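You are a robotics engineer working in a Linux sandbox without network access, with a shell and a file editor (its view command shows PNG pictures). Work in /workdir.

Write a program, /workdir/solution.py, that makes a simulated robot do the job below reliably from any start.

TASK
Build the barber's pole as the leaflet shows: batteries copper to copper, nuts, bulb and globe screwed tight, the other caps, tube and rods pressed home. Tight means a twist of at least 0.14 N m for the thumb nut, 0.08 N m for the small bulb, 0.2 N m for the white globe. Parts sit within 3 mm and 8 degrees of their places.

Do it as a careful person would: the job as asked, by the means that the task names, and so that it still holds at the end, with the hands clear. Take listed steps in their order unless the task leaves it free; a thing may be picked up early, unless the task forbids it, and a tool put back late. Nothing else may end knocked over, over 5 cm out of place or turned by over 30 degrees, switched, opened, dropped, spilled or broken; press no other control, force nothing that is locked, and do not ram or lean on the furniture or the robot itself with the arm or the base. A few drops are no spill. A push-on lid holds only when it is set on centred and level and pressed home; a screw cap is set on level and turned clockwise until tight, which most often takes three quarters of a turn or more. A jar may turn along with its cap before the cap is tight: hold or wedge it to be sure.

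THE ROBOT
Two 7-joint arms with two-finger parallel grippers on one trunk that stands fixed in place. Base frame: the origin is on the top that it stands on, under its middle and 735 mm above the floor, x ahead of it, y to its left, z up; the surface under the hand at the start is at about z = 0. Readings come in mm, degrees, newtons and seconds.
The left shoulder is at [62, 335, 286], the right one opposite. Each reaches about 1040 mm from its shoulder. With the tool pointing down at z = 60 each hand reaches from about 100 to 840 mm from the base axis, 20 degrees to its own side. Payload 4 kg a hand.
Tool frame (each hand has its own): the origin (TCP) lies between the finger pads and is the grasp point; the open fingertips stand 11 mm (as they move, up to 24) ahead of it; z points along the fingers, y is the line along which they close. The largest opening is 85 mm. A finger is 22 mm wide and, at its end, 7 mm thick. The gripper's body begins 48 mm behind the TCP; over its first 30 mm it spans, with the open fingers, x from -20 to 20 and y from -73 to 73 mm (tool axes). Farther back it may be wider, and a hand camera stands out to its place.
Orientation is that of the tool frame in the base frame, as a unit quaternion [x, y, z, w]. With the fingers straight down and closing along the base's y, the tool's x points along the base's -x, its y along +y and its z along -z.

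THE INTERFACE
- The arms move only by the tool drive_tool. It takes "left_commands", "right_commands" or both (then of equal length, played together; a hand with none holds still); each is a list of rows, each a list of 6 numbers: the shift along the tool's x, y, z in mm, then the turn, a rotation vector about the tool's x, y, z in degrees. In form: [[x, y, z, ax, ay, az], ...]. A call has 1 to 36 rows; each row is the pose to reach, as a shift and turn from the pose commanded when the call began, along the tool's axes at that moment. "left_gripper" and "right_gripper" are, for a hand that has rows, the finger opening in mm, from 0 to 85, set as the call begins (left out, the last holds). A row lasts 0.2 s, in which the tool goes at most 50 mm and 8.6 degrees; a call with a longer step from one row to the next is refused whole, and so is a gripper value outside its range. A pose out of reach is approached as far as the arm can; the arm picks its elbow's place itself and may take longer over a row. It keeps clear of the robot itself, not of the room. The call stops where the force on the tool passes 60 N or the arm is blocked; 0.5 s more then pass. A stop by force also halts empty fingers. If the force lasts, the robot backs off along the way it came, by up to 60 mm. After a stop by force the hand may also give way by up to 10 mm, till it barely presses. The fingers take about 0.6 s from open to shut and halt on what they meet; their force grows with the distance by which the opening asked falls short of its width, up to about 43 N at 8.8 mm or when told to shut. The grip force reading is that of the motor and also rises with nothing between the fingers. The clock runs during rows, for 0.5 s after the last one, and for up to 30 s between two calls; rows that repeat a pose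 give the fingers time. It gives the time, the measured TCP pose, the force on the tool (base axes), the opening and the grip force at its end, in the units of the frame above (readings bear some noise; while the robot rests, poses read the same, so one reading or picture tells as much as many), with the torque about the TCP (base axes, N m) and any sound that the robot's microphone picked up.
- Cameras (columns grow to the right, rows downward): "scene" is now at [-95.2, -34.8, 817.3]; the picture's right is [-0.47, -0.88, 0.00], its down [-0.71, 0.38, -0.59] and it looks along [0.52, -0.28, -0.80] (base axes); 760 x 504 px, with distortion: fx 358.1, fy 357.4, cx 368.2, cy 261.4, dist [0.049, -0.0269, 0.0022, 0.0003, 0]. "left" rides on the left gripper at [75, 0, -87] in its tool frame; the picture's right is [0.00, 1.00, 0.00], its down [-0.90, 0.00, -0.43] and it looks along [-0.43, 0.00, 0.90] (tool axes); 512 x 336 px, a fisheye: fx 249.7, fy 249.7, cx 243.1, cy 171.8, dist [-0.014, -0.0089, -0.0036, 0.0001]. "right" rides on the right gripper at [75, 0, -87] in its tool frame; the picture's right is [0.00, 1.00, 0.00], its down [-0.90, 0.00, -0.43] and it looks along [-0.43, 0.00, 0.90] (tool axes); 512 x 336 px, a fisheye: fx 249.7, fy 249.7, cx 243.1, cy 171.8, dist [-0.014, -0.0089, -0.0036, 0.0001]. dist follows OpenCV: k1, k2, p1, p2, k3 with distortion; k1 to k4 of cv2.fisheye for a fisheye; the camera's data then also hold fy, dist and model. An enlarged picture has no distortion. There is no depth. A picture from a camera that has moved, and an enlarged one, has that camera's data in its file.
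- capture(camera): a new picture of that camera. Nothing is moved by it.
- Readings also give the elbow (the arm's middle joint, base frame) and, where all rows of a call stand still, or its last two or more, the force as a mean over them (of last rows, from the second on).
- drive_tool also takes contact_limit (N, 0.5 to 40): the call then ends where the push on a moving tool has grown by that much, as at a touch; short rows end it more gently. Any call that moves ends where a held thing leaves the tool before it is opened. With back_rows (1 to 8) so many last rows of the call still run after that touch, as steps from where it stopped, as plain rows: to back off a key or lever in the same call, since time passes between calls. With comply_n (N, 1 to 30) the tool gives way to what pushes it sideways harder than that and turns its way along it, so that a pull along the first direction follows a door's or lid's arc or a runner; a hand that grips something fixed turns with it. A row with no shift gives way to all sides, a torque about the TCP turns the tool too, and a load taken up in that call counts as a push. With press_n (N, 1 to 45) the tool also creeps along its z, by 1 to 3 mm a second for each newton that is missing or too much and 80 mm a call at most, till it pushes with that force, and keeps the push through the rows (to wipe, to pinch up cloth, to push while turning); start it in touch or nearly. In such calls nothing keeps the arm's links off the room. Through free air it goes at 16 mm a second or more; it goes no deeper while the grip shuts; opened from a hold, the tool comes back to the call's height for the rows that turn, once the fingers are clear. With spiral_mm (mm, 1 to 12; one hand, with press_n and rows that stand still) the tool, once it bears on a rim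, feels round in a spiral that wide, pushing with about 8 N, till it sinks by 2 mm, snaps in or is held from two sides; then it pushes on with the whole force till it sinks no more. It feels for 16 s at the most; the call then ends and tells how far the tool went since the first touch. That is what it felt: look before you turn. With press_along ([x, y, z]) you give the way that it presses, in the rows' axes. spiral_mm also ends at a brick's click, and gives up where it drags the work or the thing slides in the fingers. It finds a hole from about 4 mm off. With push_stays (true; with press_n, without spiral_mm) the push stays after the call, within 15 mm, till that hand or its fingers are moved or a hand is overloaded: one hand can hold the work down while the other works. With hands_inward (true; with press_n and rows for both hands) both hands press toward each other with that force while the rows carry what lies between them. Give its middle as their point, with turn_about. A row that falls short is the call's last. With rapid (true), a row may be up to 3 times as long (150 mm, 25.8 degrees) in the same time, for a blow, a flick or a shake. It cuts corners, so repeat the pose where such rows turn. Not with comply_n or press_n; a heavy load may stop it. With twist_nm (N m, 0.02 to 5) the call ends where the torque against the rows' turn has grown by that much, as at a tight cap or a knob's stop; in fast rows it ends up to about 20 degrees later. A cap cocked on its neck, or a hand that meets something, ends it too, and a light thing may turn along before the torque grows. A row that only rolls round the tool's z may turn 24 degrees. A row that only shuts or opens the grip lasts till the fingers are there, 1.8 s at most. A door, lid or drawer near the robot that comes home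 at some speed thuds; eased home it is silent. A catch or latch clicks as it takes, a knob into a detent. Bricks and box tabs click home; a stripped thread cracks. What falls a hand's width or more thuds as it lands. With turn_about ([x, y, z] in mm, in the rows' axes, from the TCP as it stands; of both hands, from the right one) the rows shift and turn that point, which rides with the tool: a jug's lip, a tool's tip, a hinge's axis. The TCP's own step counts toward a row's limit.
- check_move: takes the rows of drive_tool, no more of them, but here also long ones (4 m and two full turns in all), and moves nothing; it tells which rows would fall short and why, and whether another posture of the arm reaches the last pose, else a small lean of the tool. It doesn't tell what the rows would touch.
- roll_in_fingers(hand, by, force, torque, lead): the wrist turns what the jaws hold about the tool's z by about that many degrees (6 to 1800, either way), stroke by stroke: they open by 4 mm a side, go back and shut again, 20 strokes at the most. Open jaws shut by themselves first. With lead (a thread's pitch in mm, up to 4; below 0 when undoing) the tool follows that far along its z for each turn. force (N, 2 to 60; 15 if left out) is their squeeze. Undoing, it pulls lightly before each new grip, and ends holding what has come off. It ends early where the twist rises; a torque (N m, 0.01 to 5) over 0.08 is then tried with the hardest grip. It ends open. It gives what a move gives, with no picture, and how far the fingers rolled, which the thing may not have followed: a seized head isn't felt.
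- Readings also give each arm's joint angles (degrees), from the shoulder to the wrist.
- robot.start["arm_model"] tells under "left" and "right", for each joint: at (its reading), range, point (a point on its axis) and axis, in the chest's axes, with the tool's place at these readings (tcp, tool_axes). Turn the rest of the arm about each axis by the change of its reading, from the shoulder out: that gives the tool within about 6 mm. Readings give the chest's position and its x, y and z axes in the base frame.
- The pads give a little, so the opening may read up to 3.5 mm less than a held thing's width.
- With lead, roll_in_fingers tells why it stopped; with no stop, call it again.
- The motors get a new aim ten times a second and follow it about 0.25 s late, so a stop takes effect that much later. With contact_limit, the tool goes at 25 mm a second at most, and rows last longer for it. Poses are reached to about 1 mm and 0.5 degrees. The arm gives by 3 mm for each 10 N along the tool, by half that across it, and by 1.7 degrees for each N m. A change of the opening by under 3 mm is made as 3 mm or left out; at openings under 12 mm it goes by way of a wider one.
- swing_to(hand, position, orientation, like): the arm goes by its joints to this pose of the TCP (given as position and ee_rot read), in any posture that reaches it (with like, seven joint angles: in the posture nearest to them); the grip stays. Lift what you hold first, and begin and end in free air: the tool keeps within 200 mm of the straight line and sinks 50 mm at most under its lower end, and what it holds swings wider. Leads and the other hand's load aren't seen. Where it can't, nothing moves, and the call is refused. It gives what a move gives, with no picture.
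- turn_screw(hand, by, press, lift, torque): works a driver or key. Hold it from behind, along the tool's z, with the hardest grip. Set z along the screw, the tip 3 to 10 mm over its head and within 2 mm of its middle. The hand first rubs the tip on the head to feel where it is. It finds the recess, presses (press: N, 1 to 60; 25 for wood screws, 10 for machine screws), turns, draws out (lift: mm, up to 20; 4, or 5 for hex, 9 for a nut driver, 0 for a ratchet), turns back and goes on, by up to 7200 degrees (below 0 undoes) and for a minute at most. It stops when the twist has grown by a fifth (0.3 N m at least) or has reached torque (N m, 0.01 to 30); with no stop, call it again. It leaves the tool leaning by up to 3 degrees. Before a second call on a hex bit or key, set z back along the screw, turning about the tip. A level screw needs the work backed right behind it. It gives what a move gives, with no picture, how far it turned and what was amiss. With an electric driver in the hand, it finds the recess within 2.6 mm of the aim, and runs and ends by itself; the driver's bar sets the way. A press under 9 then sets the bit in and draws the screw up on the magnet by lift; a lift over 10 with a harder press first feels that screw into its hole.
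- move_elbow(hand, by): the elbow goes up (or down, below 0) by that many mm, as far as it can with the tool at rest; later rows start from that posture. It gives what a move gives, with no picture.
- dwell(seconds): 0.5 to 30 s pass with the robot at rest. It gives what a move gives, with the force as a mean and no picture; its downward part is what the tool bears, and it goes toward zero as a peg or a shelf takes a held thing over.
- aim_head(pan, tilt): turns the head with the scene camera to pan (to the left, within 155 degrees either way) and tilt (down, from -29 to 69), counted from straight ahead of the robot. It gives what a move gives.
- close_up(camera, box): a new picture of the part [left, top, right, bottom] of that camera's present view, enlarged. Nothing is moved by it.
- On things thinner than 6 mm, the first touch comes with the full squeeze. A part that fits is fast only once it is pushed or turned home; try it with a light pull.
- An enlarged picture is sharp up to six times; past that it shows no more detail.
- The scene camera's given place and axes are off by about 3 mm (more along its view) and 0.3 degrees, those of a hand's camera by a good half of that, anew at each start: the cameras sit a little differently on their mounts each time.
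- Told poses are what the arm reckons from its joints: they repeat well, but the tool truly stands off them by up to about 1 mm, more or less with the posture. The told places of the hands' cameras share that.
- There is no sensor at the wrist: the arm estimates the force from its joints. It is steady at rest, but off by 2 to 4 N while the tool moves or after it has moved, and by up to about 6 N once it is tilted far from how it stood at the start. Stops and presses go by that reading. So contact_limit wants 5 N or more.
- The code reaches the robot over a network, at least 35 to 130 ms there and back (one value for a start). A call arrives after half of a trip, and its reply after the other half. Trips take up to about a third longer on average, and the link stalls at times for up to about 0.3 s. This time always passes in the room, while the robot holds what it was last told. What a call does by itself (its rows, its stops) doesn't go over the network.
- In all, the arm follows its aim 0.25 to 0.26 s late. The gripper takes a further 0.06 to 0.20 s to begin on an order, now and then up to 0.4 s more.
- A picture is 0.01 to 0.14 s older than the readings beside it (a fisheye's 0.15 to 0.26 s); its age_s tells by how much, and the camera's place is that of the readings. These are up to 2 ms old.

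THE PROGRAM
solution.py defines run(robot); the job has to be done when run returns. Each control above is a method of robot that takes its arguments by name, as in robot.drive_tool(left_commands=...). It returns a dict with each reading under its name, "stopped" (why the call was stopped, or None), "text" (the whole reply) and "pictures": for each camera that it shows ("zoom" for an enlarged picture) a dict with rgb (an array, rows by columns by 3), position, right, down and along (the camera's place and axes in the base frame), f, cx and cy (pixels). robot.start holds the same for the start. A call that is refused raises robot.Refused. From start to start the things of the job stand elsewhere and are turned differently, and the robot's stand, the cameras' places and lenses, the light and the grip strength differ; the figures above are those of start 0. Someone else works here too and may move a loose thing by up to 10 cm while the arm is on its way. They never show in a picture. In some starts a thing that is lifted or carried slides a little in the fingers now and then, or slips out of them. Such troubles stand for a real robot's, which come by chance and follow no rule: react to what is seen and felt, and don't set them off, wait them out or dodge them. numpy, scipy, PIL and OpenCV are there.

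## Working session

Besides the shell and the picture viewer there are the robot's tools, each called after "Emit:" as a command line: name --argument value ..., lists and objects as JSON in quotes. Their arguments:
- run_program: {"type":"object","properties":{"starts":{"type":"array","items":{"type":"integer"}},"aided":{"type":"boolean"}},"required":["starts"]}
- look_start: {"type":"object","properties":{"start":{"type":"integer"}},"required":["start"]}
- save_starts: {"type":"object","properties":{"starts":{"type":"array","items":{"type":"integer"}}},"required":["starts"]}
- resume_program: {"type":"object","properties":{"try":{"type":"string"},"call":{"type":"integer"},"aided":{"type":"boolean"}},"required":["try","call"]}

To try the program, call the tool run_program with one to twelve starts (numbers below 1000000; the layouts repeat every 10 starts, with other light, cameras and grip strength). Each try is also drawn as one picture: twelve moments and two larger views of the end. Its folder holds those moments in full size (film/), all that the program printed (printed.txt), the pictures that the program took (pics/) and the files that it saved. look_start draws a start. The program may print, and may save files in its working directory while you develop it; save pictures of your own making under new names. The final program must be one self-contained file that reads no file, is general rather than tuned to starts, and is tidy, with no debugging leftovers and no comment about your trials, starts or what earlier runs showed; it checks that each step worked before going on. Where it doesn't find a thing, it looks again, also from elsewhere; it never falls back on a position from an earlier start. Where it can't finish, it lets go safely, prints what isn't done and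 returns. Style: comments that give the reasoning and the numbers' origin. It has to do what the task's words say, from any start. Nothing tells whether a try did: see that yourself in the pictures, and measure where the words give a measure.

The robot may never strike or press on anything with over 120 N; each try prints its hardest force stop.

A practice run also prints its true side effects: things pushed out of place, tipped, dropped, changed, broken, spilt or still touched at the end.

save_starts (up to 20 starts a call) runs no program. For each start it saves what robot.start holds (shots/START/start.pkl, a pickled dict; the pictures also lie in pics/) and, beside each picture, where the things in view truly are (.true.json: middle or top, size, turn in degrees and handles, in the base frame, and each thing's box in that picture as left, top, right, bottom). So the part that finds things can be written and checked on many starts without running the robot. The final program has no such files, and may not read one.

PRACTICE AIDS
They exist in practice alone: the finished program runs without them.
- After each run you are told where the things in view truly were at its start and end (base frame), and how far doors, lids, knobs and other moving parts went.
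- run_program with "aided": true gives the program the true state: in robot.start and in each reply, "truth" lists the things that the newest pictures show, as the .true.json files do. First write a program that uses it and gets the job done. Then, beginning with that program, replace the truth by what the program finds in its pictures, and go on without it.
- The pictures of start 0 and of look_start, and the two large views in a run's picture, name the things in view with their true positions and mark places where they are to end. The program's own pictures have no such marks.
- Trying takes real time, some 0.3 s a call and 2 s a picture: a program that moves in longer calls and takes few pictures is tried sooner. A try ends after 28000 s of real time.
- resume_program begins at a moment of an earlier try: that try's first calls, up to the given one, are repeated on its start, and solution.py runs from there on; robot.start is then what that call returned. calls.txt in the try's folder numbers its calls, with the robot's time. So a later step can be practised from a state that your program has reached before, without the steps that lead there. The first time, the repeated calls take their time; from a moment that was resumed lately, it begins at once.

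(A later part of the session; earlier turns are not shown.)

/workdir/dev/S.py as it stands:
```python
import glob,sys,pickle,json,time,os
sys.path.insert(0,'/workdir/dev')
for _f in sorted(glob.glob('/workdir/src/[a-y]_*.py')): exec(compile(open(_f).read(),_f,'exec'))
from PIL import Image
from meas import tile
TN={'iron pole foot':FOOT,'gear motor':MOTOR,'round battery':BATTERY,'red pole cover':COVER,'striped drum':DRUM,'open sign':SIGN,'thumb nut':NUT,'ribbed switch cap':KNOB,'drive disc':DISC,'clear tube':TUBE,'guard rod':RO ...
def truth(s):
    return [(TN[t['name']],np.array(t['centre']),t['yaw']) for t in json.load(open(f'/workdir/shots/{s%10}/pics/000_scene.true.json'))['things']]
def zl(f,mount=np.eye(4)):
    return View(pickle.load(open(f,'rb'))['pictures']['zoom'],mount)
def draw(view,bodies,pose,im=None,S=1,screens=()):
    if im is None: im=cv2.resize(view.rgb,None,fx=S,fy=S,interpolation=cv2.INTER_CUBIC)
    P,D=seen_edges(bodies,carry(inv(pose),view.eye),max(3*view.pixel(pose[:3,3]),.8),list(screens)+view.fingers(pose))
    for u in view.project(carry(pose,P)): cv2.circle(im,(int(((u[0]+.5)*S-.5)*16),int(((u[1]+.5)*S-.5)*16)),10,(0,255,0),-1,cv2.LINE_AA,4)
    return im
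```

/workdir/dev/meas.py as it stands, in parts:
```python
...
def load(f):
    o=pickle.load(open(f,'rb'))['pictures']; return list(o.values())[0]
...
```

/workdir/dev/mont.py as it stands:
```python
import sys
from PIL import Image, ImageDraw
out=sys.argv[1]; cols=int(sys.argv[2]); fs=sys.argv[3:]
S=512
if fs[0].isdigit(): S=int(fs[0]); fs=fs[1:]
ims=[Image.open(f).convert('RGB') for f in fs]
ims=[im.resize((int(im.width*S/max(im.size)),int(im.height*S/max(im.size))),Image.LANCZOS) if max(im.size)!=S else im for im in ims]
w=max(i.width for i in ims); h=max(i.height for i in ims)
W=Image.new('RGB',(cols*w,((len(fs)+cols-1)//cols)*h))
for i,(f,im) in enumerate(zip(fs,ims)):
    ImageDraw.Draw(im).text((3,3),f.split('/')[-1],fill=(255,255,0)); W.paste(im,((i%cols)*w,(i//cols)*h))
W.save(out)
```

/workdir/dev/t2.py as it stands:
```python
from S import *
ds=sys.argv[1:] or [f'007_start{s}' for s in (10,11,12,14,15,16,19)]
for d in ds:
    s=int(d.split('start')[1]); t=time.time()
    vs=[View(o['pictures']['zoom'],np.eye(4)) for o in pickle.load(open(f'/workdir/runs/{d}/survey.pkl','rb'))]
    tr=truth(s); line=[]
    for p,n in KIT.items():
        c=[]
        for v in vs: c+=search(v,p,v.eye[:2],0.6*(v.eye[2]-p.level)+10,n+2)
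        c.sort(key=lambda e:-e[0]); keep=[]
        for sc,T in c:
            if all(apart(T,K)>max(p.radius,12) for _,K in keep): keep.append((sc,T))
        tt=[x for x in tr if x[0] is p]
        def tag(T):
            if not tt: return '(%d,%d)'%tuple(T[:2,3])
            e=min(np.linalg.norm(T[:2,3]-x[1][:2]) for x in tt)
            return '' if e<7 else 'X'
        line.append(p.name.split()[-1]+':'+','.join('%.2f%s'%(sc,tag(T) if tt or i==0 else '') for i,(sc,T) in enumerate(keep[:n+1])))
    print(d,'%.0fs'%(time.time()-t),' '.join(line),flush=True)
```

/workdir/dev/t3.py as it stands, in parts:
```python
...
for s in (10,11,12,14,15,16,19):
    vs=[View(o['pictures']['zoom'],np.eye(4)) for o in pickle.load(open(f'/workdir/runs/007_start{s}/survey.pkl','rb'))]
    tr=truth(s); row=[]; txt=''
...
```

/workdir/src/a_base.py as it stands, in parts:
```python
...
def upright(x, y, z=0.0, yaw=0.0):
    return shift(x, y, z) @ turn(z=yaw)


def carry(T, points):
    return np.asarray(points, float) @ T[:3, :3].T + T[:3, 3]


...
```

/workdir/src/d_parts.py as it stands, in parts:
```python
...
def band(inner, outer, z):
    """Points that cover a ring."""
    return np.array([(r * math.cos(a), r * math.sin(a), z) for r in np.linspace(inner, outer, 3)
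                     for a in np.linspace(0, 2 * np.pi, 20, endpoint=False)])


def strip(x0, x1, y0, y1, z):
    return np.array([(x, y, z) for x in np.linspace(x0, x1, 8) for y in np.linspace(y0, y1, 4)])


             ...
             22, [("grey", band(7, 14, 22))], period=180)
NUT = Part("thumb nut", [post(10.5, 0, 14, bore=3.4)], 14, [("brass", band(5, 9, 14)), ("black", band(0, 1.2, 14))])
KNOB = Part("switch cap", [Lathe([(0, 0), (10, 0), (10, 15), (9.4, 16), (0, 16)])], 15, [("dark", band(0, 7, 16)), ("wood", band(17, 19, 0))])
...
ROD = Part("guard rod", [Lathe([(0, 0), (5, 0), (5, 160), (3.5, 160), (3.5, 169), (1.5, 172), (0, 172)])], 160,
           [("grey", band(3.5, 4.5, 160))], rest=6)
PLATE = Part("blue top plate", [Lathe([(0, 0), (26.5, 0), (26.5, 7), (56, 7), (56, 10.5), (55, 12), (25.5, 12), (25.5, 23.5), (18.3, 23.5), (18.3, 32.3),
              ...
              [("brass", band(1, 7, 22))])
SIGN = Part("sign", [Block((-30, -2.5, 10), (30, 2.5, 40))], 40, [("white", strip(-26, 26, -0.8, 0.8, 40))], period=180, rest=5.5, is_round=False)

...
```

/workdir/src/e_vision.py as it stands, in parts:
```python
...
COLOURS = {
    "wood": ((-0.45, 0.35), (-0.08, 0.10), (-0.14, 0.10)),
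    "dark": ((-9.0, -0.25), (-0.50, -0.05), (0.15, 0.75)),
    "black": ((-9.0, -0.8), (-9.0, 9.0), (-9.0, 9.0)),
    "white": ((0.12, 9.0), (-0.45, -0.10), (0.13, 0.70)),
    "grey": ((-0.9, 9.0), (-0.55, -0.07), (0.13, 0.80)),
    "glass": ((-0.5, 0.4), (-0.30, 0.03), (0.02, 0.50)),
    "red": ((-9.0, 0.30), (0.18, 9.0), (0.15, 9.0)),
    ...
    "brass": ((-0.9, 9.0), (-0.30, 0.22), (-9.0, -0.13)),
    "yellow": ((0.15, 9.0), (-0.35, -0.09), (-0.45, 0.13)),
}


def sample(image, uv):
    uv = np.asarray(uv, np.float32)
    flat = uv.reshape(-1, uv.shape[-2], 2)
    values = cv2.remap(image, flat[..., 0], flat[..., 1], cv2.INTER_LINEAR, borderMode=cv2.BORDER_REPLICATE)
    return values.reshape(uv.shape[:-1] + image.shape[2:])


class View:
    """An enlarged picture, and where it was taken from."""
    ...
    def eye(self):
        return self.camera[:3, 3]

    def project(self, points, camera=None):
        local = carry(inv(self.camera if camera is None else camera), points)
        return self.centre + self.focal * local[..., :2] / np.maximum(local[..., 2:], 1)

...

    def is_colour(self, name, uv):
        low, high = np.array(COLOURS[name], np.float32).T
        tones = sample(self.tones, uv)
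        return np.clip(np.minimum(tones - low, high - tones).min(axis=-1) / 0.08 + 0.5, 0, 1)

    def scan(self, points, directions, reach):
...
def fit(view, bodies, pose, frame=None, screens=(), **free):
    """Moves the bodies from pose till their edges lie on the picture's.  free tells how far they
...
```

Emit:
run_program --starts '[40]' --aided true

```text
start 40: the program ran to its end; ended at 213 s after 117 calls; force stops 0; side effects: none; picture: runs/025_start40/film.png
truly, at the start (base frame, mm): iron pole foot middle [446.0, -245.0, 30.0], turned 137.0 degrees; gear motor middle [654.0, -217.0, 24.0], turned 118.0 degrees; round battery middle [654.0, -576.0, 19.0], turned 149.0 degrees; round battery middle [681.0, -531.0, 19.0], turned 149.0 degrees; red pole cover middle [573.0, -418.0, 23.0], turned 144.0 degrees; striped drum middle [285.0, -300.0, 70.0], turned 158.0 degrees; open sign middle [224.0, 88.0, 25.0], turned 123.0 degrees; thumb nut middle [642.0, -294.0, 7.0], turned 116.0 degrees; thumb nut middle [694.0, -329.0, 7.0], turned 99.0 degrees; ribbed switch cap middle [288.0, 153.0, 8.0], turned 136.0 degrees; drive disc middle [753.0, -405.0, 15.0], turned 135.0 degrees; clear tube middle [218.0, -218.0, 80.0], turned 130.0 degrees; guard rod middle [196.0, -62.0, 92.0], turned 116.0 degrees; guard rod middle [178.0, -26.0, 92.0], turned 116.0 degrees; guard rod middle [161.0, 10.0, 92.0], turned 116.0 degrees; guard rod middle [144.0, 46.0, 92.0], turned 116.0 degrees
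truly, at the end (base frame, mm): iron pole foot middle [446.0, -245.0, 30.0], turned 137.0 degrees; gear motor middle [654.0, -217.0, 24.0], turned 118.0 degrees; round battery middle [654.0, -576.0, 19.0], turned 149.0 degrees; round battery middle [681.0, -531.0, 19.0], turned 149.0 degrees; red pole cover middle [571.0, -421.0, 23.0], turned 145.0 degrees; striped drum middle [285.0, -300.0, 70.0], turned 158.0 degrees; open sign middle [609.0, -370.0, 53.0], turned 145.0 degrees; thumb nut middle [642.0, -294.0, 7.0], turned 116.0 degrees; thumb nut middle [694.0, -329.0, 7.0], turned 99.0 degrees; ribbed switch cap middle [288.0, 153.0, 8.0], turned 136.0 degrees; drive disc middle [753.0, -405.0, 15.0], turned 135.0 degrees; clear tube middle [218.0, -218.0, 80.0], turned 130.0 degrees; guard rod middle [196.0, -62.0, 92.0], turned 116.0 degrees; guard rod middle [178.0, -26.0, 92.0], turned 116.0 degrees; guard rod middle [161.0, 10.0, 92.0], turned 116.0 degrees; guard rod middle [144.0, 46.0, 92.0], turned 116.0 degrees
lost the lamp holder
trouble the hand cannot get at the lamp holder
trouble the blue top plate is not where it was
```

```bash
cd /workdir; cat runs/025_start40/log.txt; cat /tmp/t2.out; ls runs/025_start40/pics | tr '\n' ' ' | cut -c1-200; tail -5 runs/025_start40/calls.txt | cut -c1-200
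```

```text
mount [-0.43 -0.13  0.99] [-0.05  0.05  0.  ] [ 445.7  -243.42] 136.83
 locate [(0.7, [387.7, -66.3], 48.4)]
== 15 the lamp holder #14 t28
 sight 0.73 [ 0.2 -0.2] -0.1
 locate [(0.74, [537.6, -94.0], 0.0), (0.11, [535.0, -99.7], 0.0)]
 in hand 0.76 [-0.9  0.9] 0.78 [-0.6 -0.9  1.7] -1.1 w 24.1 lean 0 roll -17
LOST the lamp holder slipped out of the fingers [387. -67.  48.] 
== 15 the lamp holder #26 t42
TROUBLE the hand cannot get at the lamp holder
== the bulb
 sight 0.47 [ 0.2 -0.1] 0.0
 locate [(0.81, [441.5, 44.0], 0.0), (0.23, [439.4, 49.1], 0.0)]
 in hand 0.64 [-0.1 -0.3] 0.70 [-1.1 -0.2  1.3] 1.0 w 22.8 lean 0 roll -45
 in hand 0.66 [-0.8 -0.3] 0.69 [-1.5 -0.9  1.9] 0.9 w 22.8 lean 0 roll -41
  above #39 [ 0.6  0.5 17.3] F-1  
  touch #41 [-0.2  0.  -6. ] F1  
  press6 #42 [ 0.1  0.2 -8.5] F8  
  free #44 [ 0.1  0.2 -8.5] F1  
  shut w22.8 #47 [-0.1  0.5 -8.6] F6  
  turn Mz 0.06 #48 [ 0.2 -0.9 -8.6] F5  
     plate  holder 
  turn Mz 0.19 #49 [ 0.5  0.2 -8.8] F5  
     plate  holder 
  shut w0.0 #52 [ 0.2  0.  -8.5] F3  
  turn Mz 0.01 #53 [ 2.6  0.7 -8.8] F-0  stopped in row 6 : the held thing left the tool; the commanded p
     plate  holder 
  turn Mz -0.10 #54 [ 4.9  1.9 -8.9] F4  
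     plate  holder 
  shut w0.0 #57 [  2.6   0.5 -12.7] F-0  
  turn Mz -0.05 #58 [  2.6   2.3 -31.1] F6  
     plate  holder 
  turn Mz 0.02 #59 [  2.3   1.2 -33.8] F5  
     plate  holder 
  shut w0.0 #62 [  1.9   0.2 -35.5] F-1  
  turn Mz 0.15 #63 [  3.3   1.5 -41.5] F8  
     plate  holder 
  turn Mz -0.11 #64 [  3.6   1.  -41.6] F4  
     plate  holder 
  shut w0.0 #67 [  3.1   1.4 -41.3] F8  
  turn Mz -0.12 #68 [  2.5   1.8 -41.3] F4  
     plate  holder 
  turn Mz -0.11 #69 [  2.6   0.6 -41.4] F4  
     plate  holder 
 inspect 0.13 [1.7 0.  2.8] 
== the white globe
 sight 0.08 [3.1 2.5] 0.9
TROUBLE the blue top plate is not where it was
== 18 the brass finial #76 t145
 sight 0.96 [-1.4  1.3] 0.0
 locate [(0.83, [345.2, 98.3], 0.0), (0.17, [339.9, 92.3], 0.0)]
 in hand 0.70 [-0.1 -0.1] 0.69 [-3.2 -0.1  5. ] 1.8 w 17.7 lean 0 roll 13
 in hand 0.70 [-0.1  0.4] 0.73 [-3.  -0.1  5.2] 2.5 w 17.7 lean 0 roll 12
  touch #89 [0.2 0.2 1.3] F4  
  press16 #90 [ 0.5  0.8 -0.2] F15  heard: snap
 inspect 0.83 [ 0.2 -0.1  0.8] 
 locate [(0.65, [573.9, -416.5], 144.3)]
== 19 the sign #96 t172
 sight 0.74 [-0.2 -0. ] -0.1
 locate [(0.96, [224.0, 88.3], 122.9), (0.54, [215.3, 101.8], 122.9)]
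 in hand 0.74 [-0.3  0.4] 0.90 [-0.8 -0.3  1.8] -3.7 w 59.8 lean 0 roll -26
 in hand 0.72 [-0.1  0.5] 0.88 [-0.9 -0.1  2. ] -3.8 w 59.8 lean 0 roll 67
  touch #110 [ 0.1 -0.   9. ] F-1 T(611 -365 z42 y144 t0) 
  spiral #111 [-2.8 -5.1 -0. ] F1 T(608 -369 z33 y144 t0) went: [-3.2, -4.7, -8.9] | stopped in row 3 : it sank and bears again, or is held from two 
  press16 #112 [-2.4 -5.1 -0.1] F16 T(609 -369 z32 y144 t0) 
  press24 #113 [-2.1 -4.7 -0.3] F24 T(609 -369 z32 y144 t1) 
  press32 #114 [-1.  -3.6 -5.1] F29 T(609 -369 z32 y145 t2) 
 inspect 0.67 [-0.9  0.6  5.6] T(609 -370 z33 y145 t0)
007_start10 20s foot:0.71,0.21X battery:0.46,0.45,0.07X motor:0.68,0.41X cover:0.78,0.08X nut:0.76,0.14X,0.12X cap:0.87,0.31X disc:0.73,0.33X drum:0.92,0.51X tube:0.72,0.20X rod:0.66,0.64,0.37,0.37X,0.33X plate:0.85(385,-65),0.10 holder:0.91(536,-93),0.37 bulb:0.68(440,45),0.38 globe:0.92(301,46),0.30 finial:0.71(342,98),0.48 sign:0.91,0.69X
007_start11 21s foot:0.67,0.18X battery:0.58,0.48,0.10X motor:0.72,0.39X cover:0.76,0.08X nut:0.69,0.14X,0.13X cap:0.82,0.31X disc:0.69,0.33X drum:0.88,0.47X tube:0.59,0.25X rod:0.49,0.46,0.38X,0.32X,0.32X plate:0.84(334,-97),0.09 holder:0.85(481,-85),0.38 bulb:0.76(388,0),0.43 globe:0.90(255,2),0.35 finial:0.64(339,57),0.61 sign:0.86,0.74X
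007_start12 21s foot:0.75,0.22X battery:0.59,0.58,0.11X motor:0.75,0.36X cover:0.79,0.09X nut:0.66,0.36,0.14X cap:0.88,0.32X disc:0.68,0.34X drum:0.86,0.37X tube:0.69,0.26X rod:0.45X,0.36X,0.35X,0.33X,0.32X plate:0.86(324,-22),0.11 holder:0.87(434,28),0.37 bulb:0.81(393,79),0.38 globe:0.90(257,87),0.41 finial:0.82(315,131),0.52 sign:0.84X,0.82
007_start14 22s foot:0.69,0.21X battery:0.62,0.59,0.11X motor:0.72,0.41X cover:0.79,0.09X nut:0.64,0.57,0.14X cap:0.87,0.30X disc:0.67,0.33X drum:0.92,0.50X tube:0.72,0.21X rod:0.36X,0.34X,0.33X,0.32X,0.32X plate:0.87(326,-13),0.11 holder:0.88(486,-83),0.41 bulb:0.77(380,89),0.42 globe:0.92(270,84),0.31 finial:0.74(438,65),0.61 sign:0.81,0.68X
007_start15 19s foot:0.71,0.23X battery:0.59,0.58,0.07X motor:0.69,0.42X cover:0.80,0.08X nut:0.76,0.70,0.12X cap:0.87,0.31X disc:0.69,0.36X drum:0.90,0.50X tube:0.69,0.25X rod:0.36X,0.35X,0.34X,0.32X,0.31X plate:0.85(363,-39),0.13 holder:0.94(519,-61),0.37 bulb:0.85(444,51),0.42 globe:0.90(233,54),0.26 finial:0.66(406,99),0.48 sign:0.93,0.72X
007_start16 21s foot:0.72,0.23X battery:0.67,0.63,0.09X motor:0.72,0.40X cover:0.84,0.10X nut:0.82,0.82,0.16X cap:0.91,0.32X disc:0.75,0.39X drum:0.91,0.49X tube:0.76,0.26X rod:0.39X,0.38X,0.35X,0.33X,0.32X plate:0.88(331,-14),0.10 holder:0.88(445,4),0.41 bulb:0.82(390,86),0.46 globe:0.92(255,76),0.28 finial:0.80(336,158),0.40 sign:0.77,0.69X
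007_start19 20s foot:0.66,0.23X battery:0.56,0.47,0.09X motor:0.66,0.37X cover:0.77,0.08X nut:0.36,0.17,0.16X cap:0.85,0.33X disc:0.59,0.40X drum:0.83,0.40X tube:0.65,0.23X rod:0.35X,0.33X,0.30X,0.29X,0.29X plate:0.80(368,-63),0.13 holder:0.82(474,-99),0.35 bulb:0.82(427,57),0.38 globe:0.92(295,45),0.27 finial:0.68(460,3),0.60 sign:0.89,0.80X
000_left.json 000_left.png 000_right.json 000_right.png 000_scene.json 000_scene.png 007_zoom.json 007_zoom.png 009_zoom.json 009_zoom.png 013_zoom.json 013_zoom.png 015_zoom.json 015_zoom.png 018_zoo
113 208.3 s drive_tool
114 210.2 s drive_tool
115 211.7 s drive_tool
116 212.9 s drive_tool
117 213.0 s close_up
```

View /workdir/runs/025_start40/film.png

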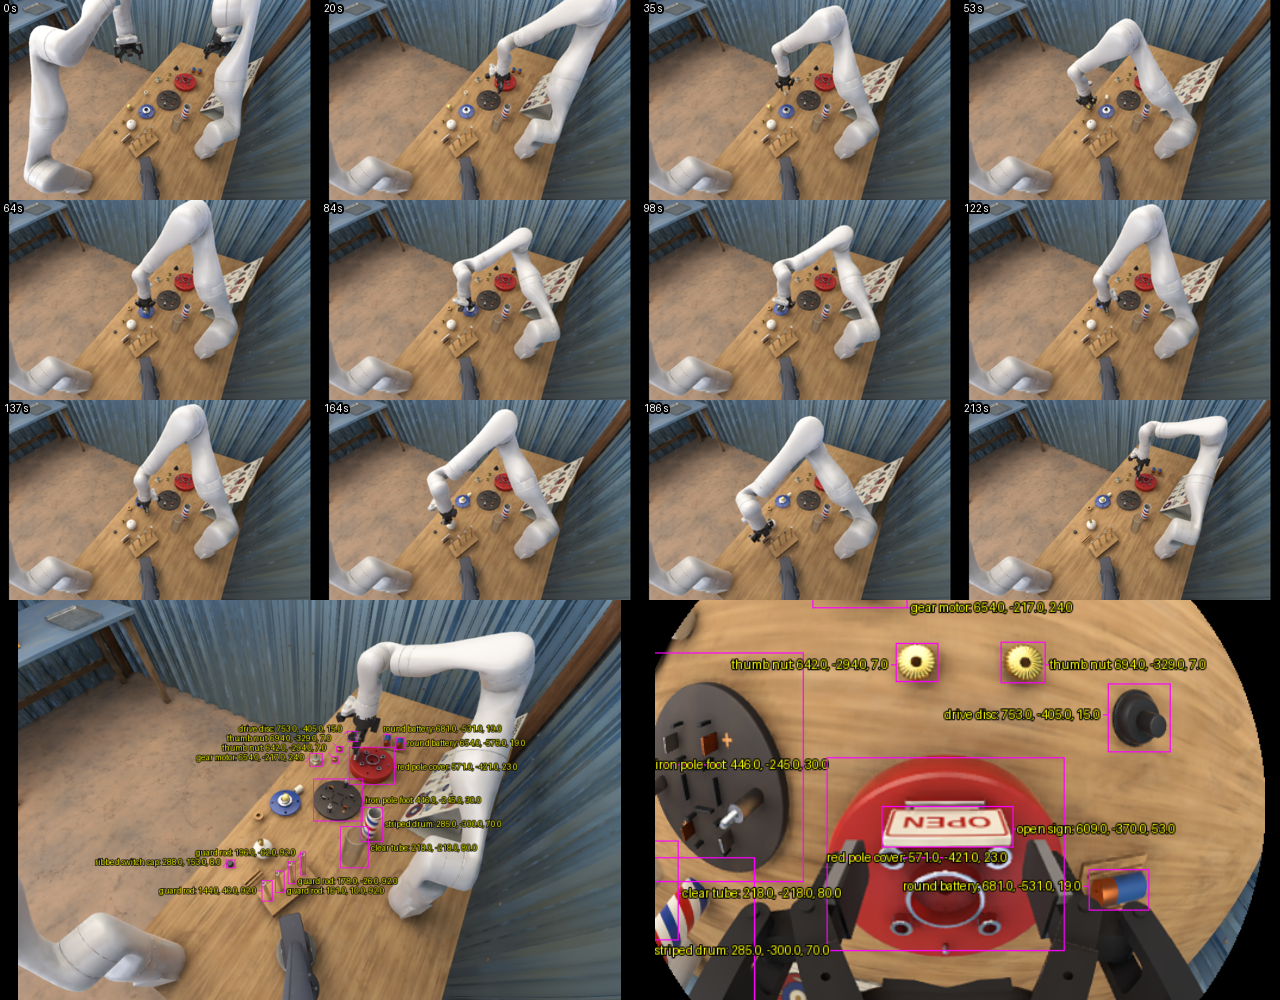

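```bash
cd /workdir; python dev/mont.py /tmp/sv.png 4 512 runs/007_start14/pics/0{06,08,10,13,15,17,20,22}_zoom.png; tail -30 runs/007_start14/solution.py
```

```text
        for _ in range(4):
            off = inv(goal) @ self.pose
            if np.linalg.norm(off[:3, 3]) < within and np.linalg.norm(rotvec(off)) < within:
                break
            self.go(goal)

    def fingers(self, opening):
        self.play([self.pose], grip=opening)
        return self.opening

import pickle, time
def camera_over(x, y, z, yaw, lean):
    T = turn(z=yaw) @ DOWN @ turn(y=lean)
    return shift(*(np.array([x, y, z]) - (T @ CAMERA)[:3, 3])) @ T
def run(robot):
    t=time.time()
    a = Arm(robot); out=[]
    L = a.pose_of('left'); G = shift(330, 720, 380) @ turn(z=70) @ DOWN
    n=20
    a.play([shift(*(L[:3,3]+(G[:3,3]-L[:3,3])*s)) @ turn(z=70*s) @ DOWN for s in np.arange(1,n+1)/n], hand='left')

    a.go(shift(z=400-a.pose[2,3]) @ a.pose)
    for r, az in [(560,-20),(560,5),(560,30),(560,55),(560,80),(290,80),(290,45),(290,10)]:
        x, y = SHOULDER[:2] + r*np.array([math.cos(math.radians(az)), math.sin(math.radians(az))])
        T = camera_over(x, y, 540, az+180, 25.5 if r>300 else 15)
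        s = a.go(T)
        if s or "reach" in a.now["text"]: print(r, az, s, a.now["text"])
        o = robot.close_up(camera='right', box=[243-122, 172-122, 243+122, 172+122]); out.append(o)
    pickle.dump(out, open('survey.pkl','wb'))
    print(time.time()-t, a.now['clock'])
```

View /tmp/sv.png

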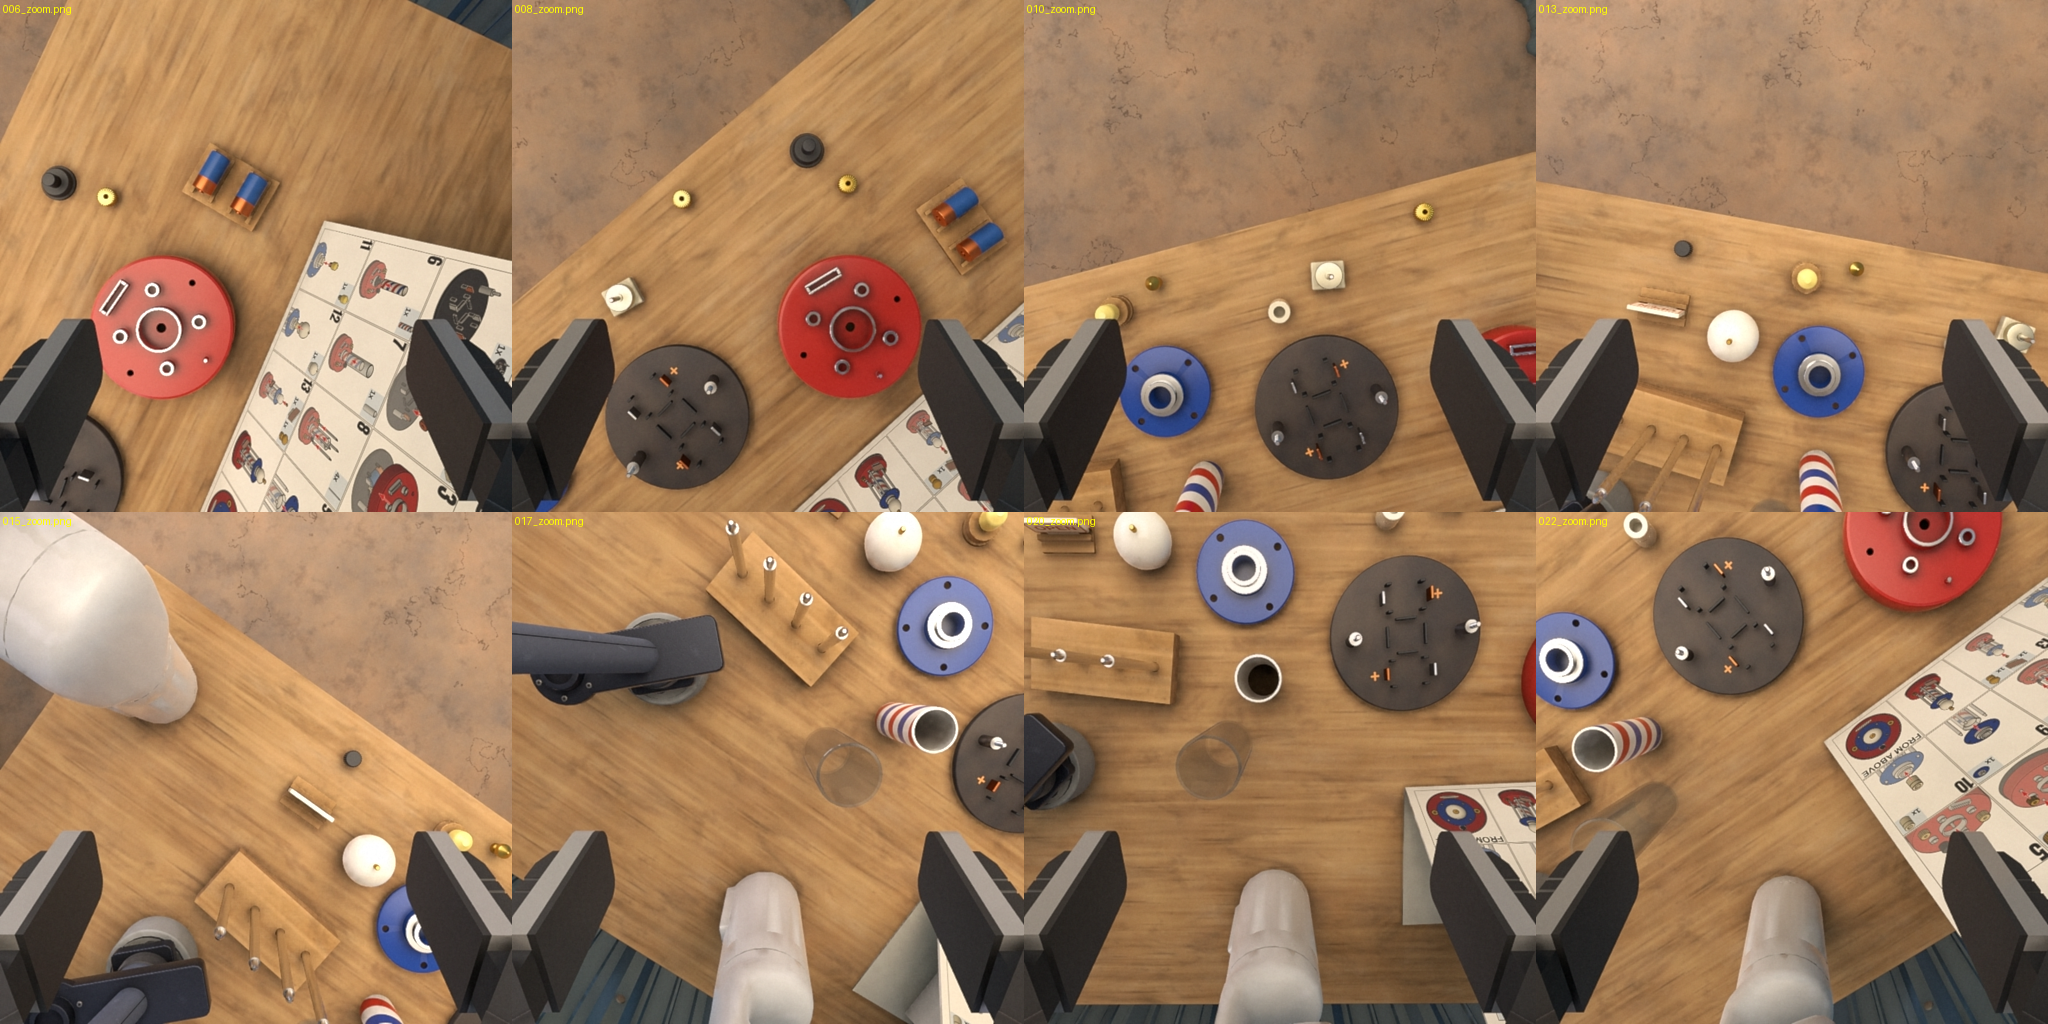

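```bash
cd /workdir/dev; cat > t13.py <<'EOF'
from S import *
import collections
D=collections.defaultdict(list); tiles=collections.defaultdict(list)
for s in range(10,20):
    vs=[View(o['pictures']['zoom'],np.eye(4)) for o in pickle.load(open(f'/workdir/runs/007_start{s}/survey.pkl','rb'))]
    for p,c,yaw in truth(s):
        if p not in (NUT,ROD,SIGN): continue
        for v in vs:
            top=np.r_[c[:2],p.level]
            uv=v.project(top[None])[0]
            ang=math.degrees(math.atan2(np.linalg.norm(v.eye[:2]-c[:2]),v.eye[2]-p.level))
            if ang<33 and 20<uv[0]<492 and 20<uv[1]<492 and not (uv[1]>300 and abs(uv[0]-256)>130):
                u=uv.round().astype(int); im=cv2.resize(v.rgb[u[1]-18:u[1]+18,u[0]-18:u[0]+18],(72,72),interpolation=cv2.INTER_CUBIC)
                cv2.putText(im,'%d/%d'%(s-10,ang),(0,9),0,.35,(0,255,255)); tiles[p].append(im)
out=[]
for p in (NUT,ROD,SIGN):
    L=tiles[p]; L+= [np.zeros((72,72,3),np.uint8)]*(-len(L)%22)
    out+= [np.hstack(L[i:i+22]) for i in range(0,len(L),22)]
Image.fromarray(np.vstack(out)).save('/tmp/t.png')
EOF
python t13.py
```

```text
(no output)
```

View /tmp/t.png

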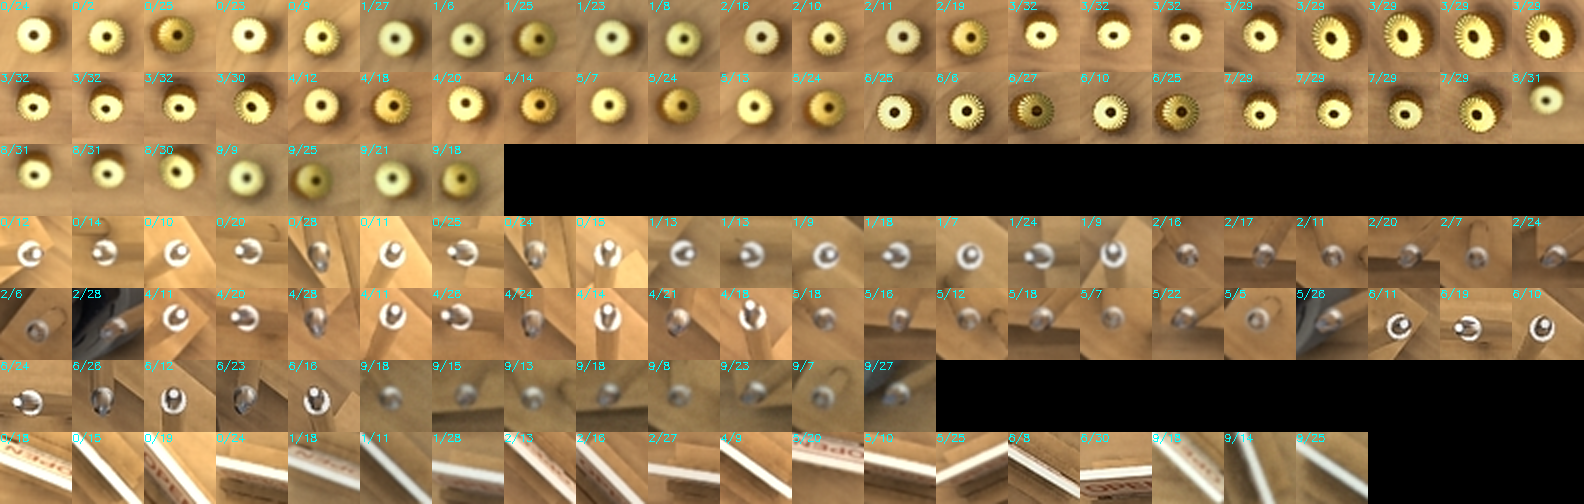

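```bash
cd /workdir/dev; cat > t14.py <<'EOF'
from S import *
import collections
D=collections.defaultdict(list)
def q(a): return ' '.join('%5.2f'%x for x in np.percentile(a,[0,10,50,90,100]))
for s in (10,11,12,14,15,16,19):
    vs=[View(o['pictures']['zoom'],np.eye(4)) for o in pickle.load(open(f'/workdir/runs/007_start{s}/survey.pkl','rb'))]
    for p,c,yaw in truth(s):
        if p not in (NUT,ROD,SIGN): continue
        for v in vs:
            top=np.r_[c[:2],p.level]; uv=v.project(top[None])[0]
            ang=math.degrees(math.atan2(np.linalg.norm(v.eye[:2]-c[:2]),v.eye[2]-p.level))
            if ang<28 and 20<uv[0]<492 and 20<uv[1]<492 and not (uv[1]>300 and abs(uv[0]-256)>130):
                T=upright(*c[:2],p.rest,yaw)
                if p is NUT: T,_=fit(v,p.bodies,T,x=5,y=5); P=dict(top=band(5,8,14),hole=band(0,1.2,14),ring=band(17,20,7))
                elif p is ROD: P=dict(top=band(1,4,163),ring=band(10,13,160))
                else: P=dict(ring=np.vstack([strip(-26,26,y,y+4,20) for y in (-30,26)]))
                for k,pts in P.items(): D[p.name,k].append(np.median(sample(v.tones,v.project(carry(T,pts))),axis=0))
for k,a in D.items():
    a=np.array(a); print(k,len(a),'|',q(a[:,0]),'|',q(a[:,1]),'|',q(a[:,2]))
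# column
vs=[View(o['pictures']['zoom'],np.eye(4)) for o in pickle.load(open(f'/workdir/runs/007_start14/survey.pkl','rb'))]
def ray(v,u): d=v.camera[:3,:3]@np.r_[(np.array(u)-v.centre)/v.focal,1]; return v.eye,d/np.linalg.norm(d)
def tri(*obs):
    A=np.zeros((3,3)); b=np.zeros(3)
    for v,u in obs:
        o,d=ray(v,u); M=np.eye(3)-np.outer(d,d); A+=M; b+=M@o
    return np.linalg.solve(A,b).round()
print(tri((vs[4],(203,449)),(vs[5],(204,105))), tri((vs[4],(208,503)),(vs[5],(211,158))))
EOF
python t14.py; cd ..; python dev/mont.py /tmp/c.png 2 760 shots/5/pics/000_scene.png shots/5/pics/000_left.png runs/007_start15/pics/015_zoom.png runs/007_start15/pics/017_zoom.png
```

```text
('sign', 'ring') 17 | -0.10 -0.08  0.01  0.11  0.13 | -0.01 -0.01  0.00  0.02  0.02 | -0.02 -0.02 -0.00  0.01  0.01
('thumb nut', 'top') 31 | -0.16 -0.06  0.42  0.58  0.64 | -0.27 -0.24 -0.18 -0.06 -0.03 | -0.37 -0.36 -0.10  0.08  0.21
('thumb nut', 'hole') 31 | -1.25 -1.13 -0.71 -0.32  0.57 | -0.22 -0.10  0.01  0.18  0.23 | -1.39 -1.31 -0.82 -0.33 -0.02
('thumb nut', 'ring') 31 | -0.10 -0.10 -0.04  0.02  0.11 | -0.01  0.00  0.01  0.01  0.02 | -0.02 -0.01 -0.00  0.01  0.01
('guard rod', 'top') 54 | -0.29 -0.23  0.03  0.27  0.37 | -0.18 -0.16 -0.12 -0.07 -0.04 |  0.11  0.19  0.24  0.29  0.31
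('guard rod', 'ring') 54 | -0.44 -0.17  0.00  0.16  0.23 | -0.03 -0.00  0.01  0.02  0.02 | -0.06 -0.05 -0.03  0.00  0.08
[71. 28. 98.] [ 69. -23. 106.]
```

View /tmp/c.png

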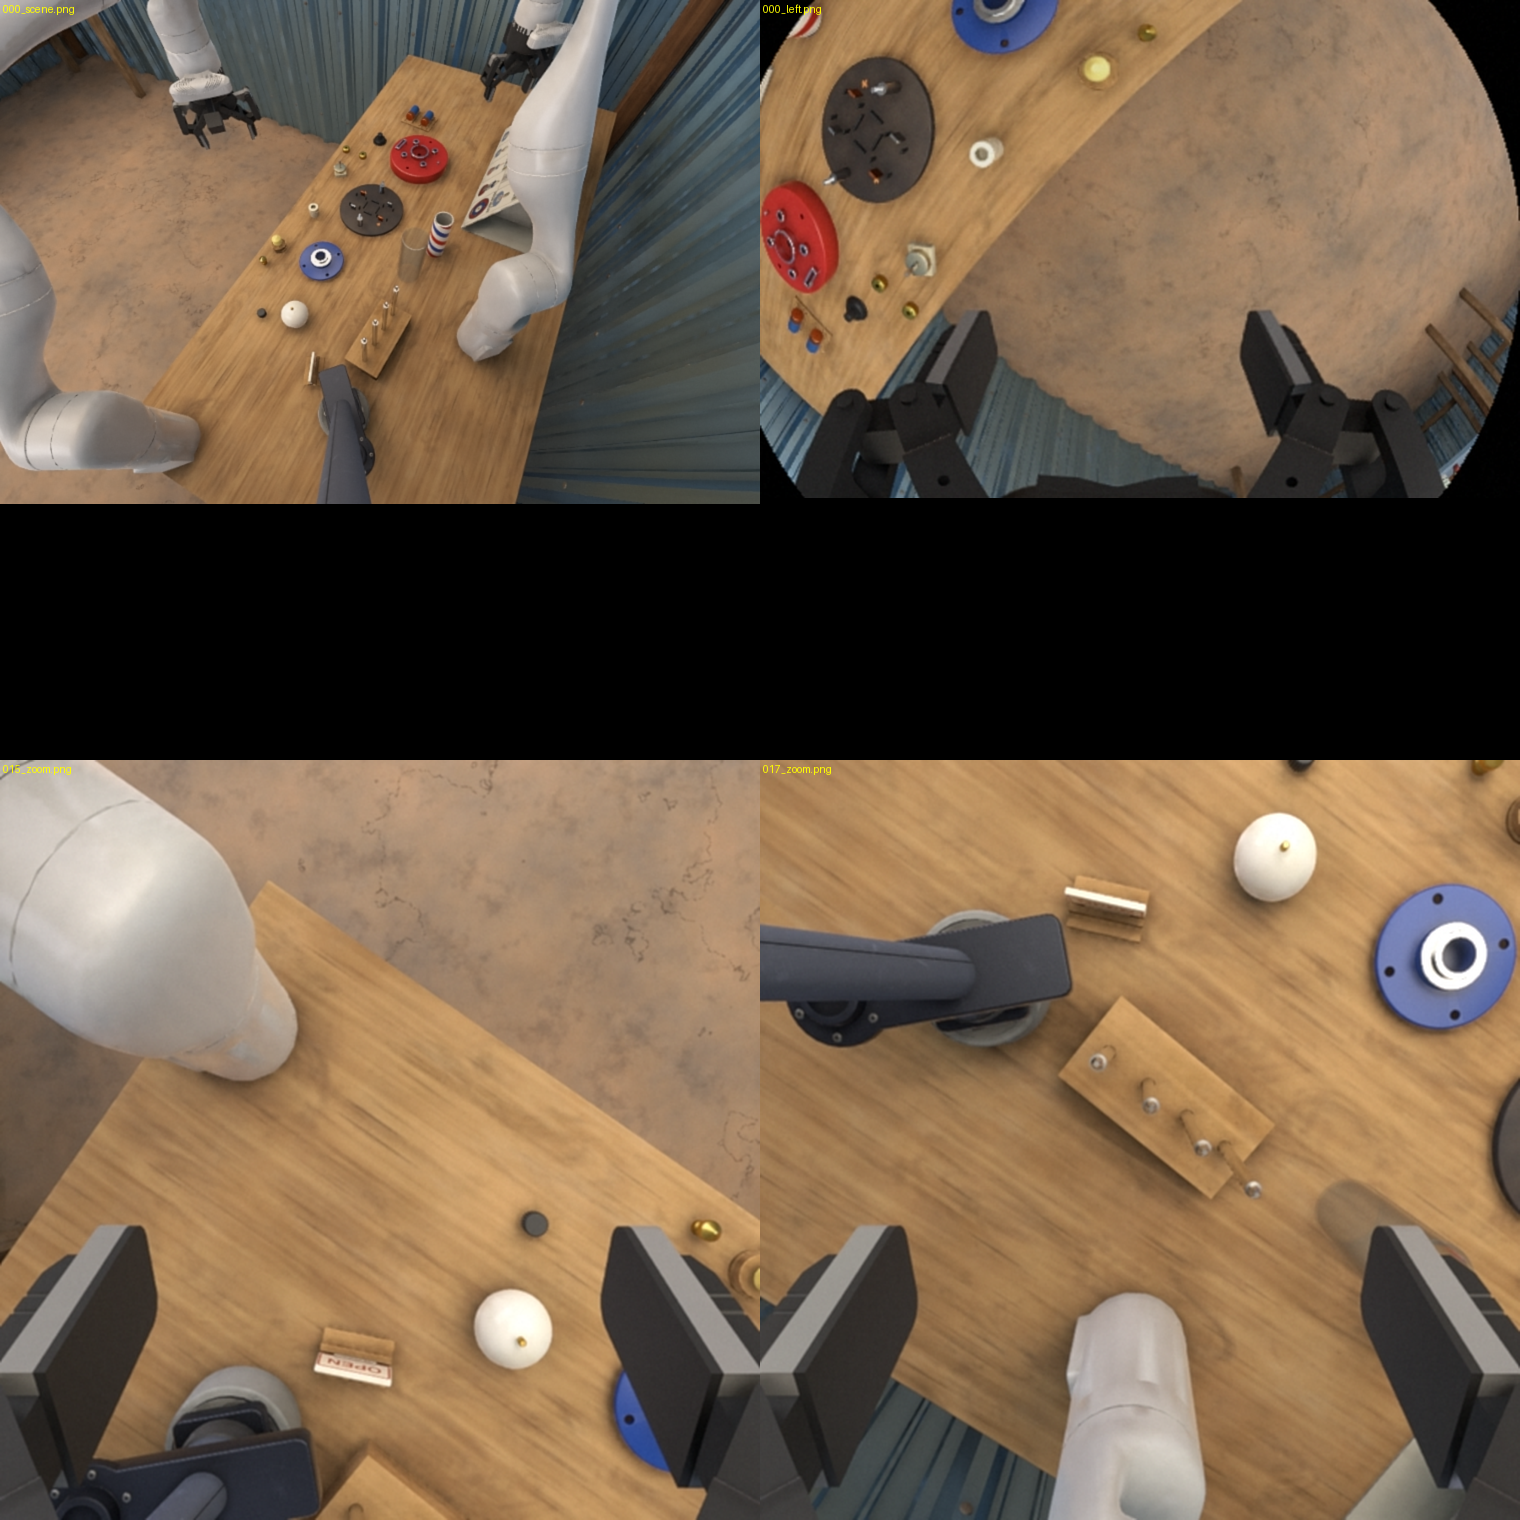

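```bash
cd /workdir; cp -r src /tmp/src_before_survey; python - <<'EOF'
import re
def sub(f,a,b,n=1):
    s=open(f).read(); assert s.count(a)>=1,(f,a); open(f,'w').write(s.replace(a,b) if n==0 else s.replace(a,b,n))
f='src/e_vision.py'
sub(f,'''    "black": ((-9.0, -0.8), (-9.0, 9.0), (-9.0, 9.0)),\n''','''    "hole": ((-9.0, -0.25), (-9.0, 9.0), (-9.0, 9.0)),\n''')
sub(f,'''    "glass":''','''    "steel": ((-0.8, 9.0), (-0.40, 0.0), (0.09, 0.60)),\n    "glass":''')
sub(f,'''    "yellow": ((0.15, 9.0), (-0.35, -0.09), (-0.45, 0.13)),\n''','''    "yellow": ((0.15, 9.0), (-0.35, -0.09), (-0.45, 0.13)),\n    "gleam": ((0.2, 9.0), (-0.35, -0.08), (-0.45, 0.27)),\n''')
sub(f,'''    def is_colour(self, name, uv):
        low, high = np.array(COLOURS[name], np.float32).T
        tones = sample(self.tones, uv)
        return np.clip(np.minimum(tones - low, high - tones).min(axis=-1) / 0.08 + 0.5, 0, 1)
''','''    def is_colour(self, names, uv):
        """How surely these pixels have one of the named colours (0 to 1)."""
        tones = sample(self.tones, uv)
        inside = [np.minimum(tones - low, high - tones).min(axis=-1)
                  for low, high in (np.float32(COLOURS[name]).T for name in names.split())]
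        return np.clip(np.max(inside, axis=0) / 0.08 + 0.5, 0, 1)
''')
f='src/d_parts.py'
sub(f,'''[("brass", band(5, 9, 14)), ("black", band(0, 1.2, 14))])''','''[("brass gleam", band(5.5, 8.5, 14)), ("hole", band(0, 0.8, 14))])''')
sub(f,'''[("grey", band(3.5, 4.5, 160))], rest=6)''','''[("steel", band(1, 4, 163)), ("wood", band(10, 13, 160))], rest=6)''')
sub(f,'''[("white", strip(-26, 26, -0.8, 0.8, 40))], period=180''','''[("white", strip(-26, 26, -0.8, 0.8, 40)), ("wood", band(38, 42, 20))],\n            period=180''')
EOF
cd dev; sed -i 's/keep\[:n+1\]/keep[:n+2]/' t2.py; (python t2.py 007_start10 007_start11 007_start12 007_start14 > /tmp/a.out &  python t2.py 007_start15 007_start16 007_start19 > /tmp/b.out; wait); cat /tmp/a.out /tmp/b.out | grep -o '007_start[0-9]*\|nut:[^ ]*\|rod:[^ ]*\|sign:[^ ]*\|finial:[^ ]*' | paste - - - - -
```

```text
007_start10	nut:0.81,0.68,0.27X,0.18X	rod:0.66,0.63,0.58,0.55,0.33X,0.24X	finial:0.71(342,98),0.48,0.41	sign:0.90,0.43X,0.33X
007_start11	nut:0.78,0.72,0.31X,0.26X	rod:0.58,0.57,0.54,0.53,0.24X,0.20X	finial:0.64(339,57),0.61,0.50	sign:0.86,0.40X,0.34X
007_start12	nut:0.75,0.65,0.29X,0.18X	rod:0.55,0.52,0.41,0.40,0.27X,0.27X	finial:0.82(315,131),0.52,0.29	sign:0.82,0.35X,0.34X
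007_start14	nut:0.74,0.73,0.35X,0.33X	rod:0.66,0.65,0.64,0.64,0.27X,0.27X	finial:0.74(438,65),0.61,0.56	sign:0.78,0.37X,0.36X
007_start15	nut:0.83,0.77,0.36X,0.23X	rod:0.49,0.45,0.43,0.38,0.29X,0.23X	finial:0.66(406,99),0.48,0.47	sign:0.93,0.36X,0.35X
007_start16	nut:0.86,0.84,0.40X,0.37X	rod:0.74,0.70,0.67,0.64,0.24X,0.22X	finial:0.80(336,158),0.40,0.29	sign:0.77,0.42X,0.40X
007_start19	nut:0.73,0.69,0.33X,0.29X	rod:0.45,0.42,0.40,0.40,0.35X,0.27X	finial:0.68(460,3),0.60,0.49	sign:0.84,0.47X,0.34X
```

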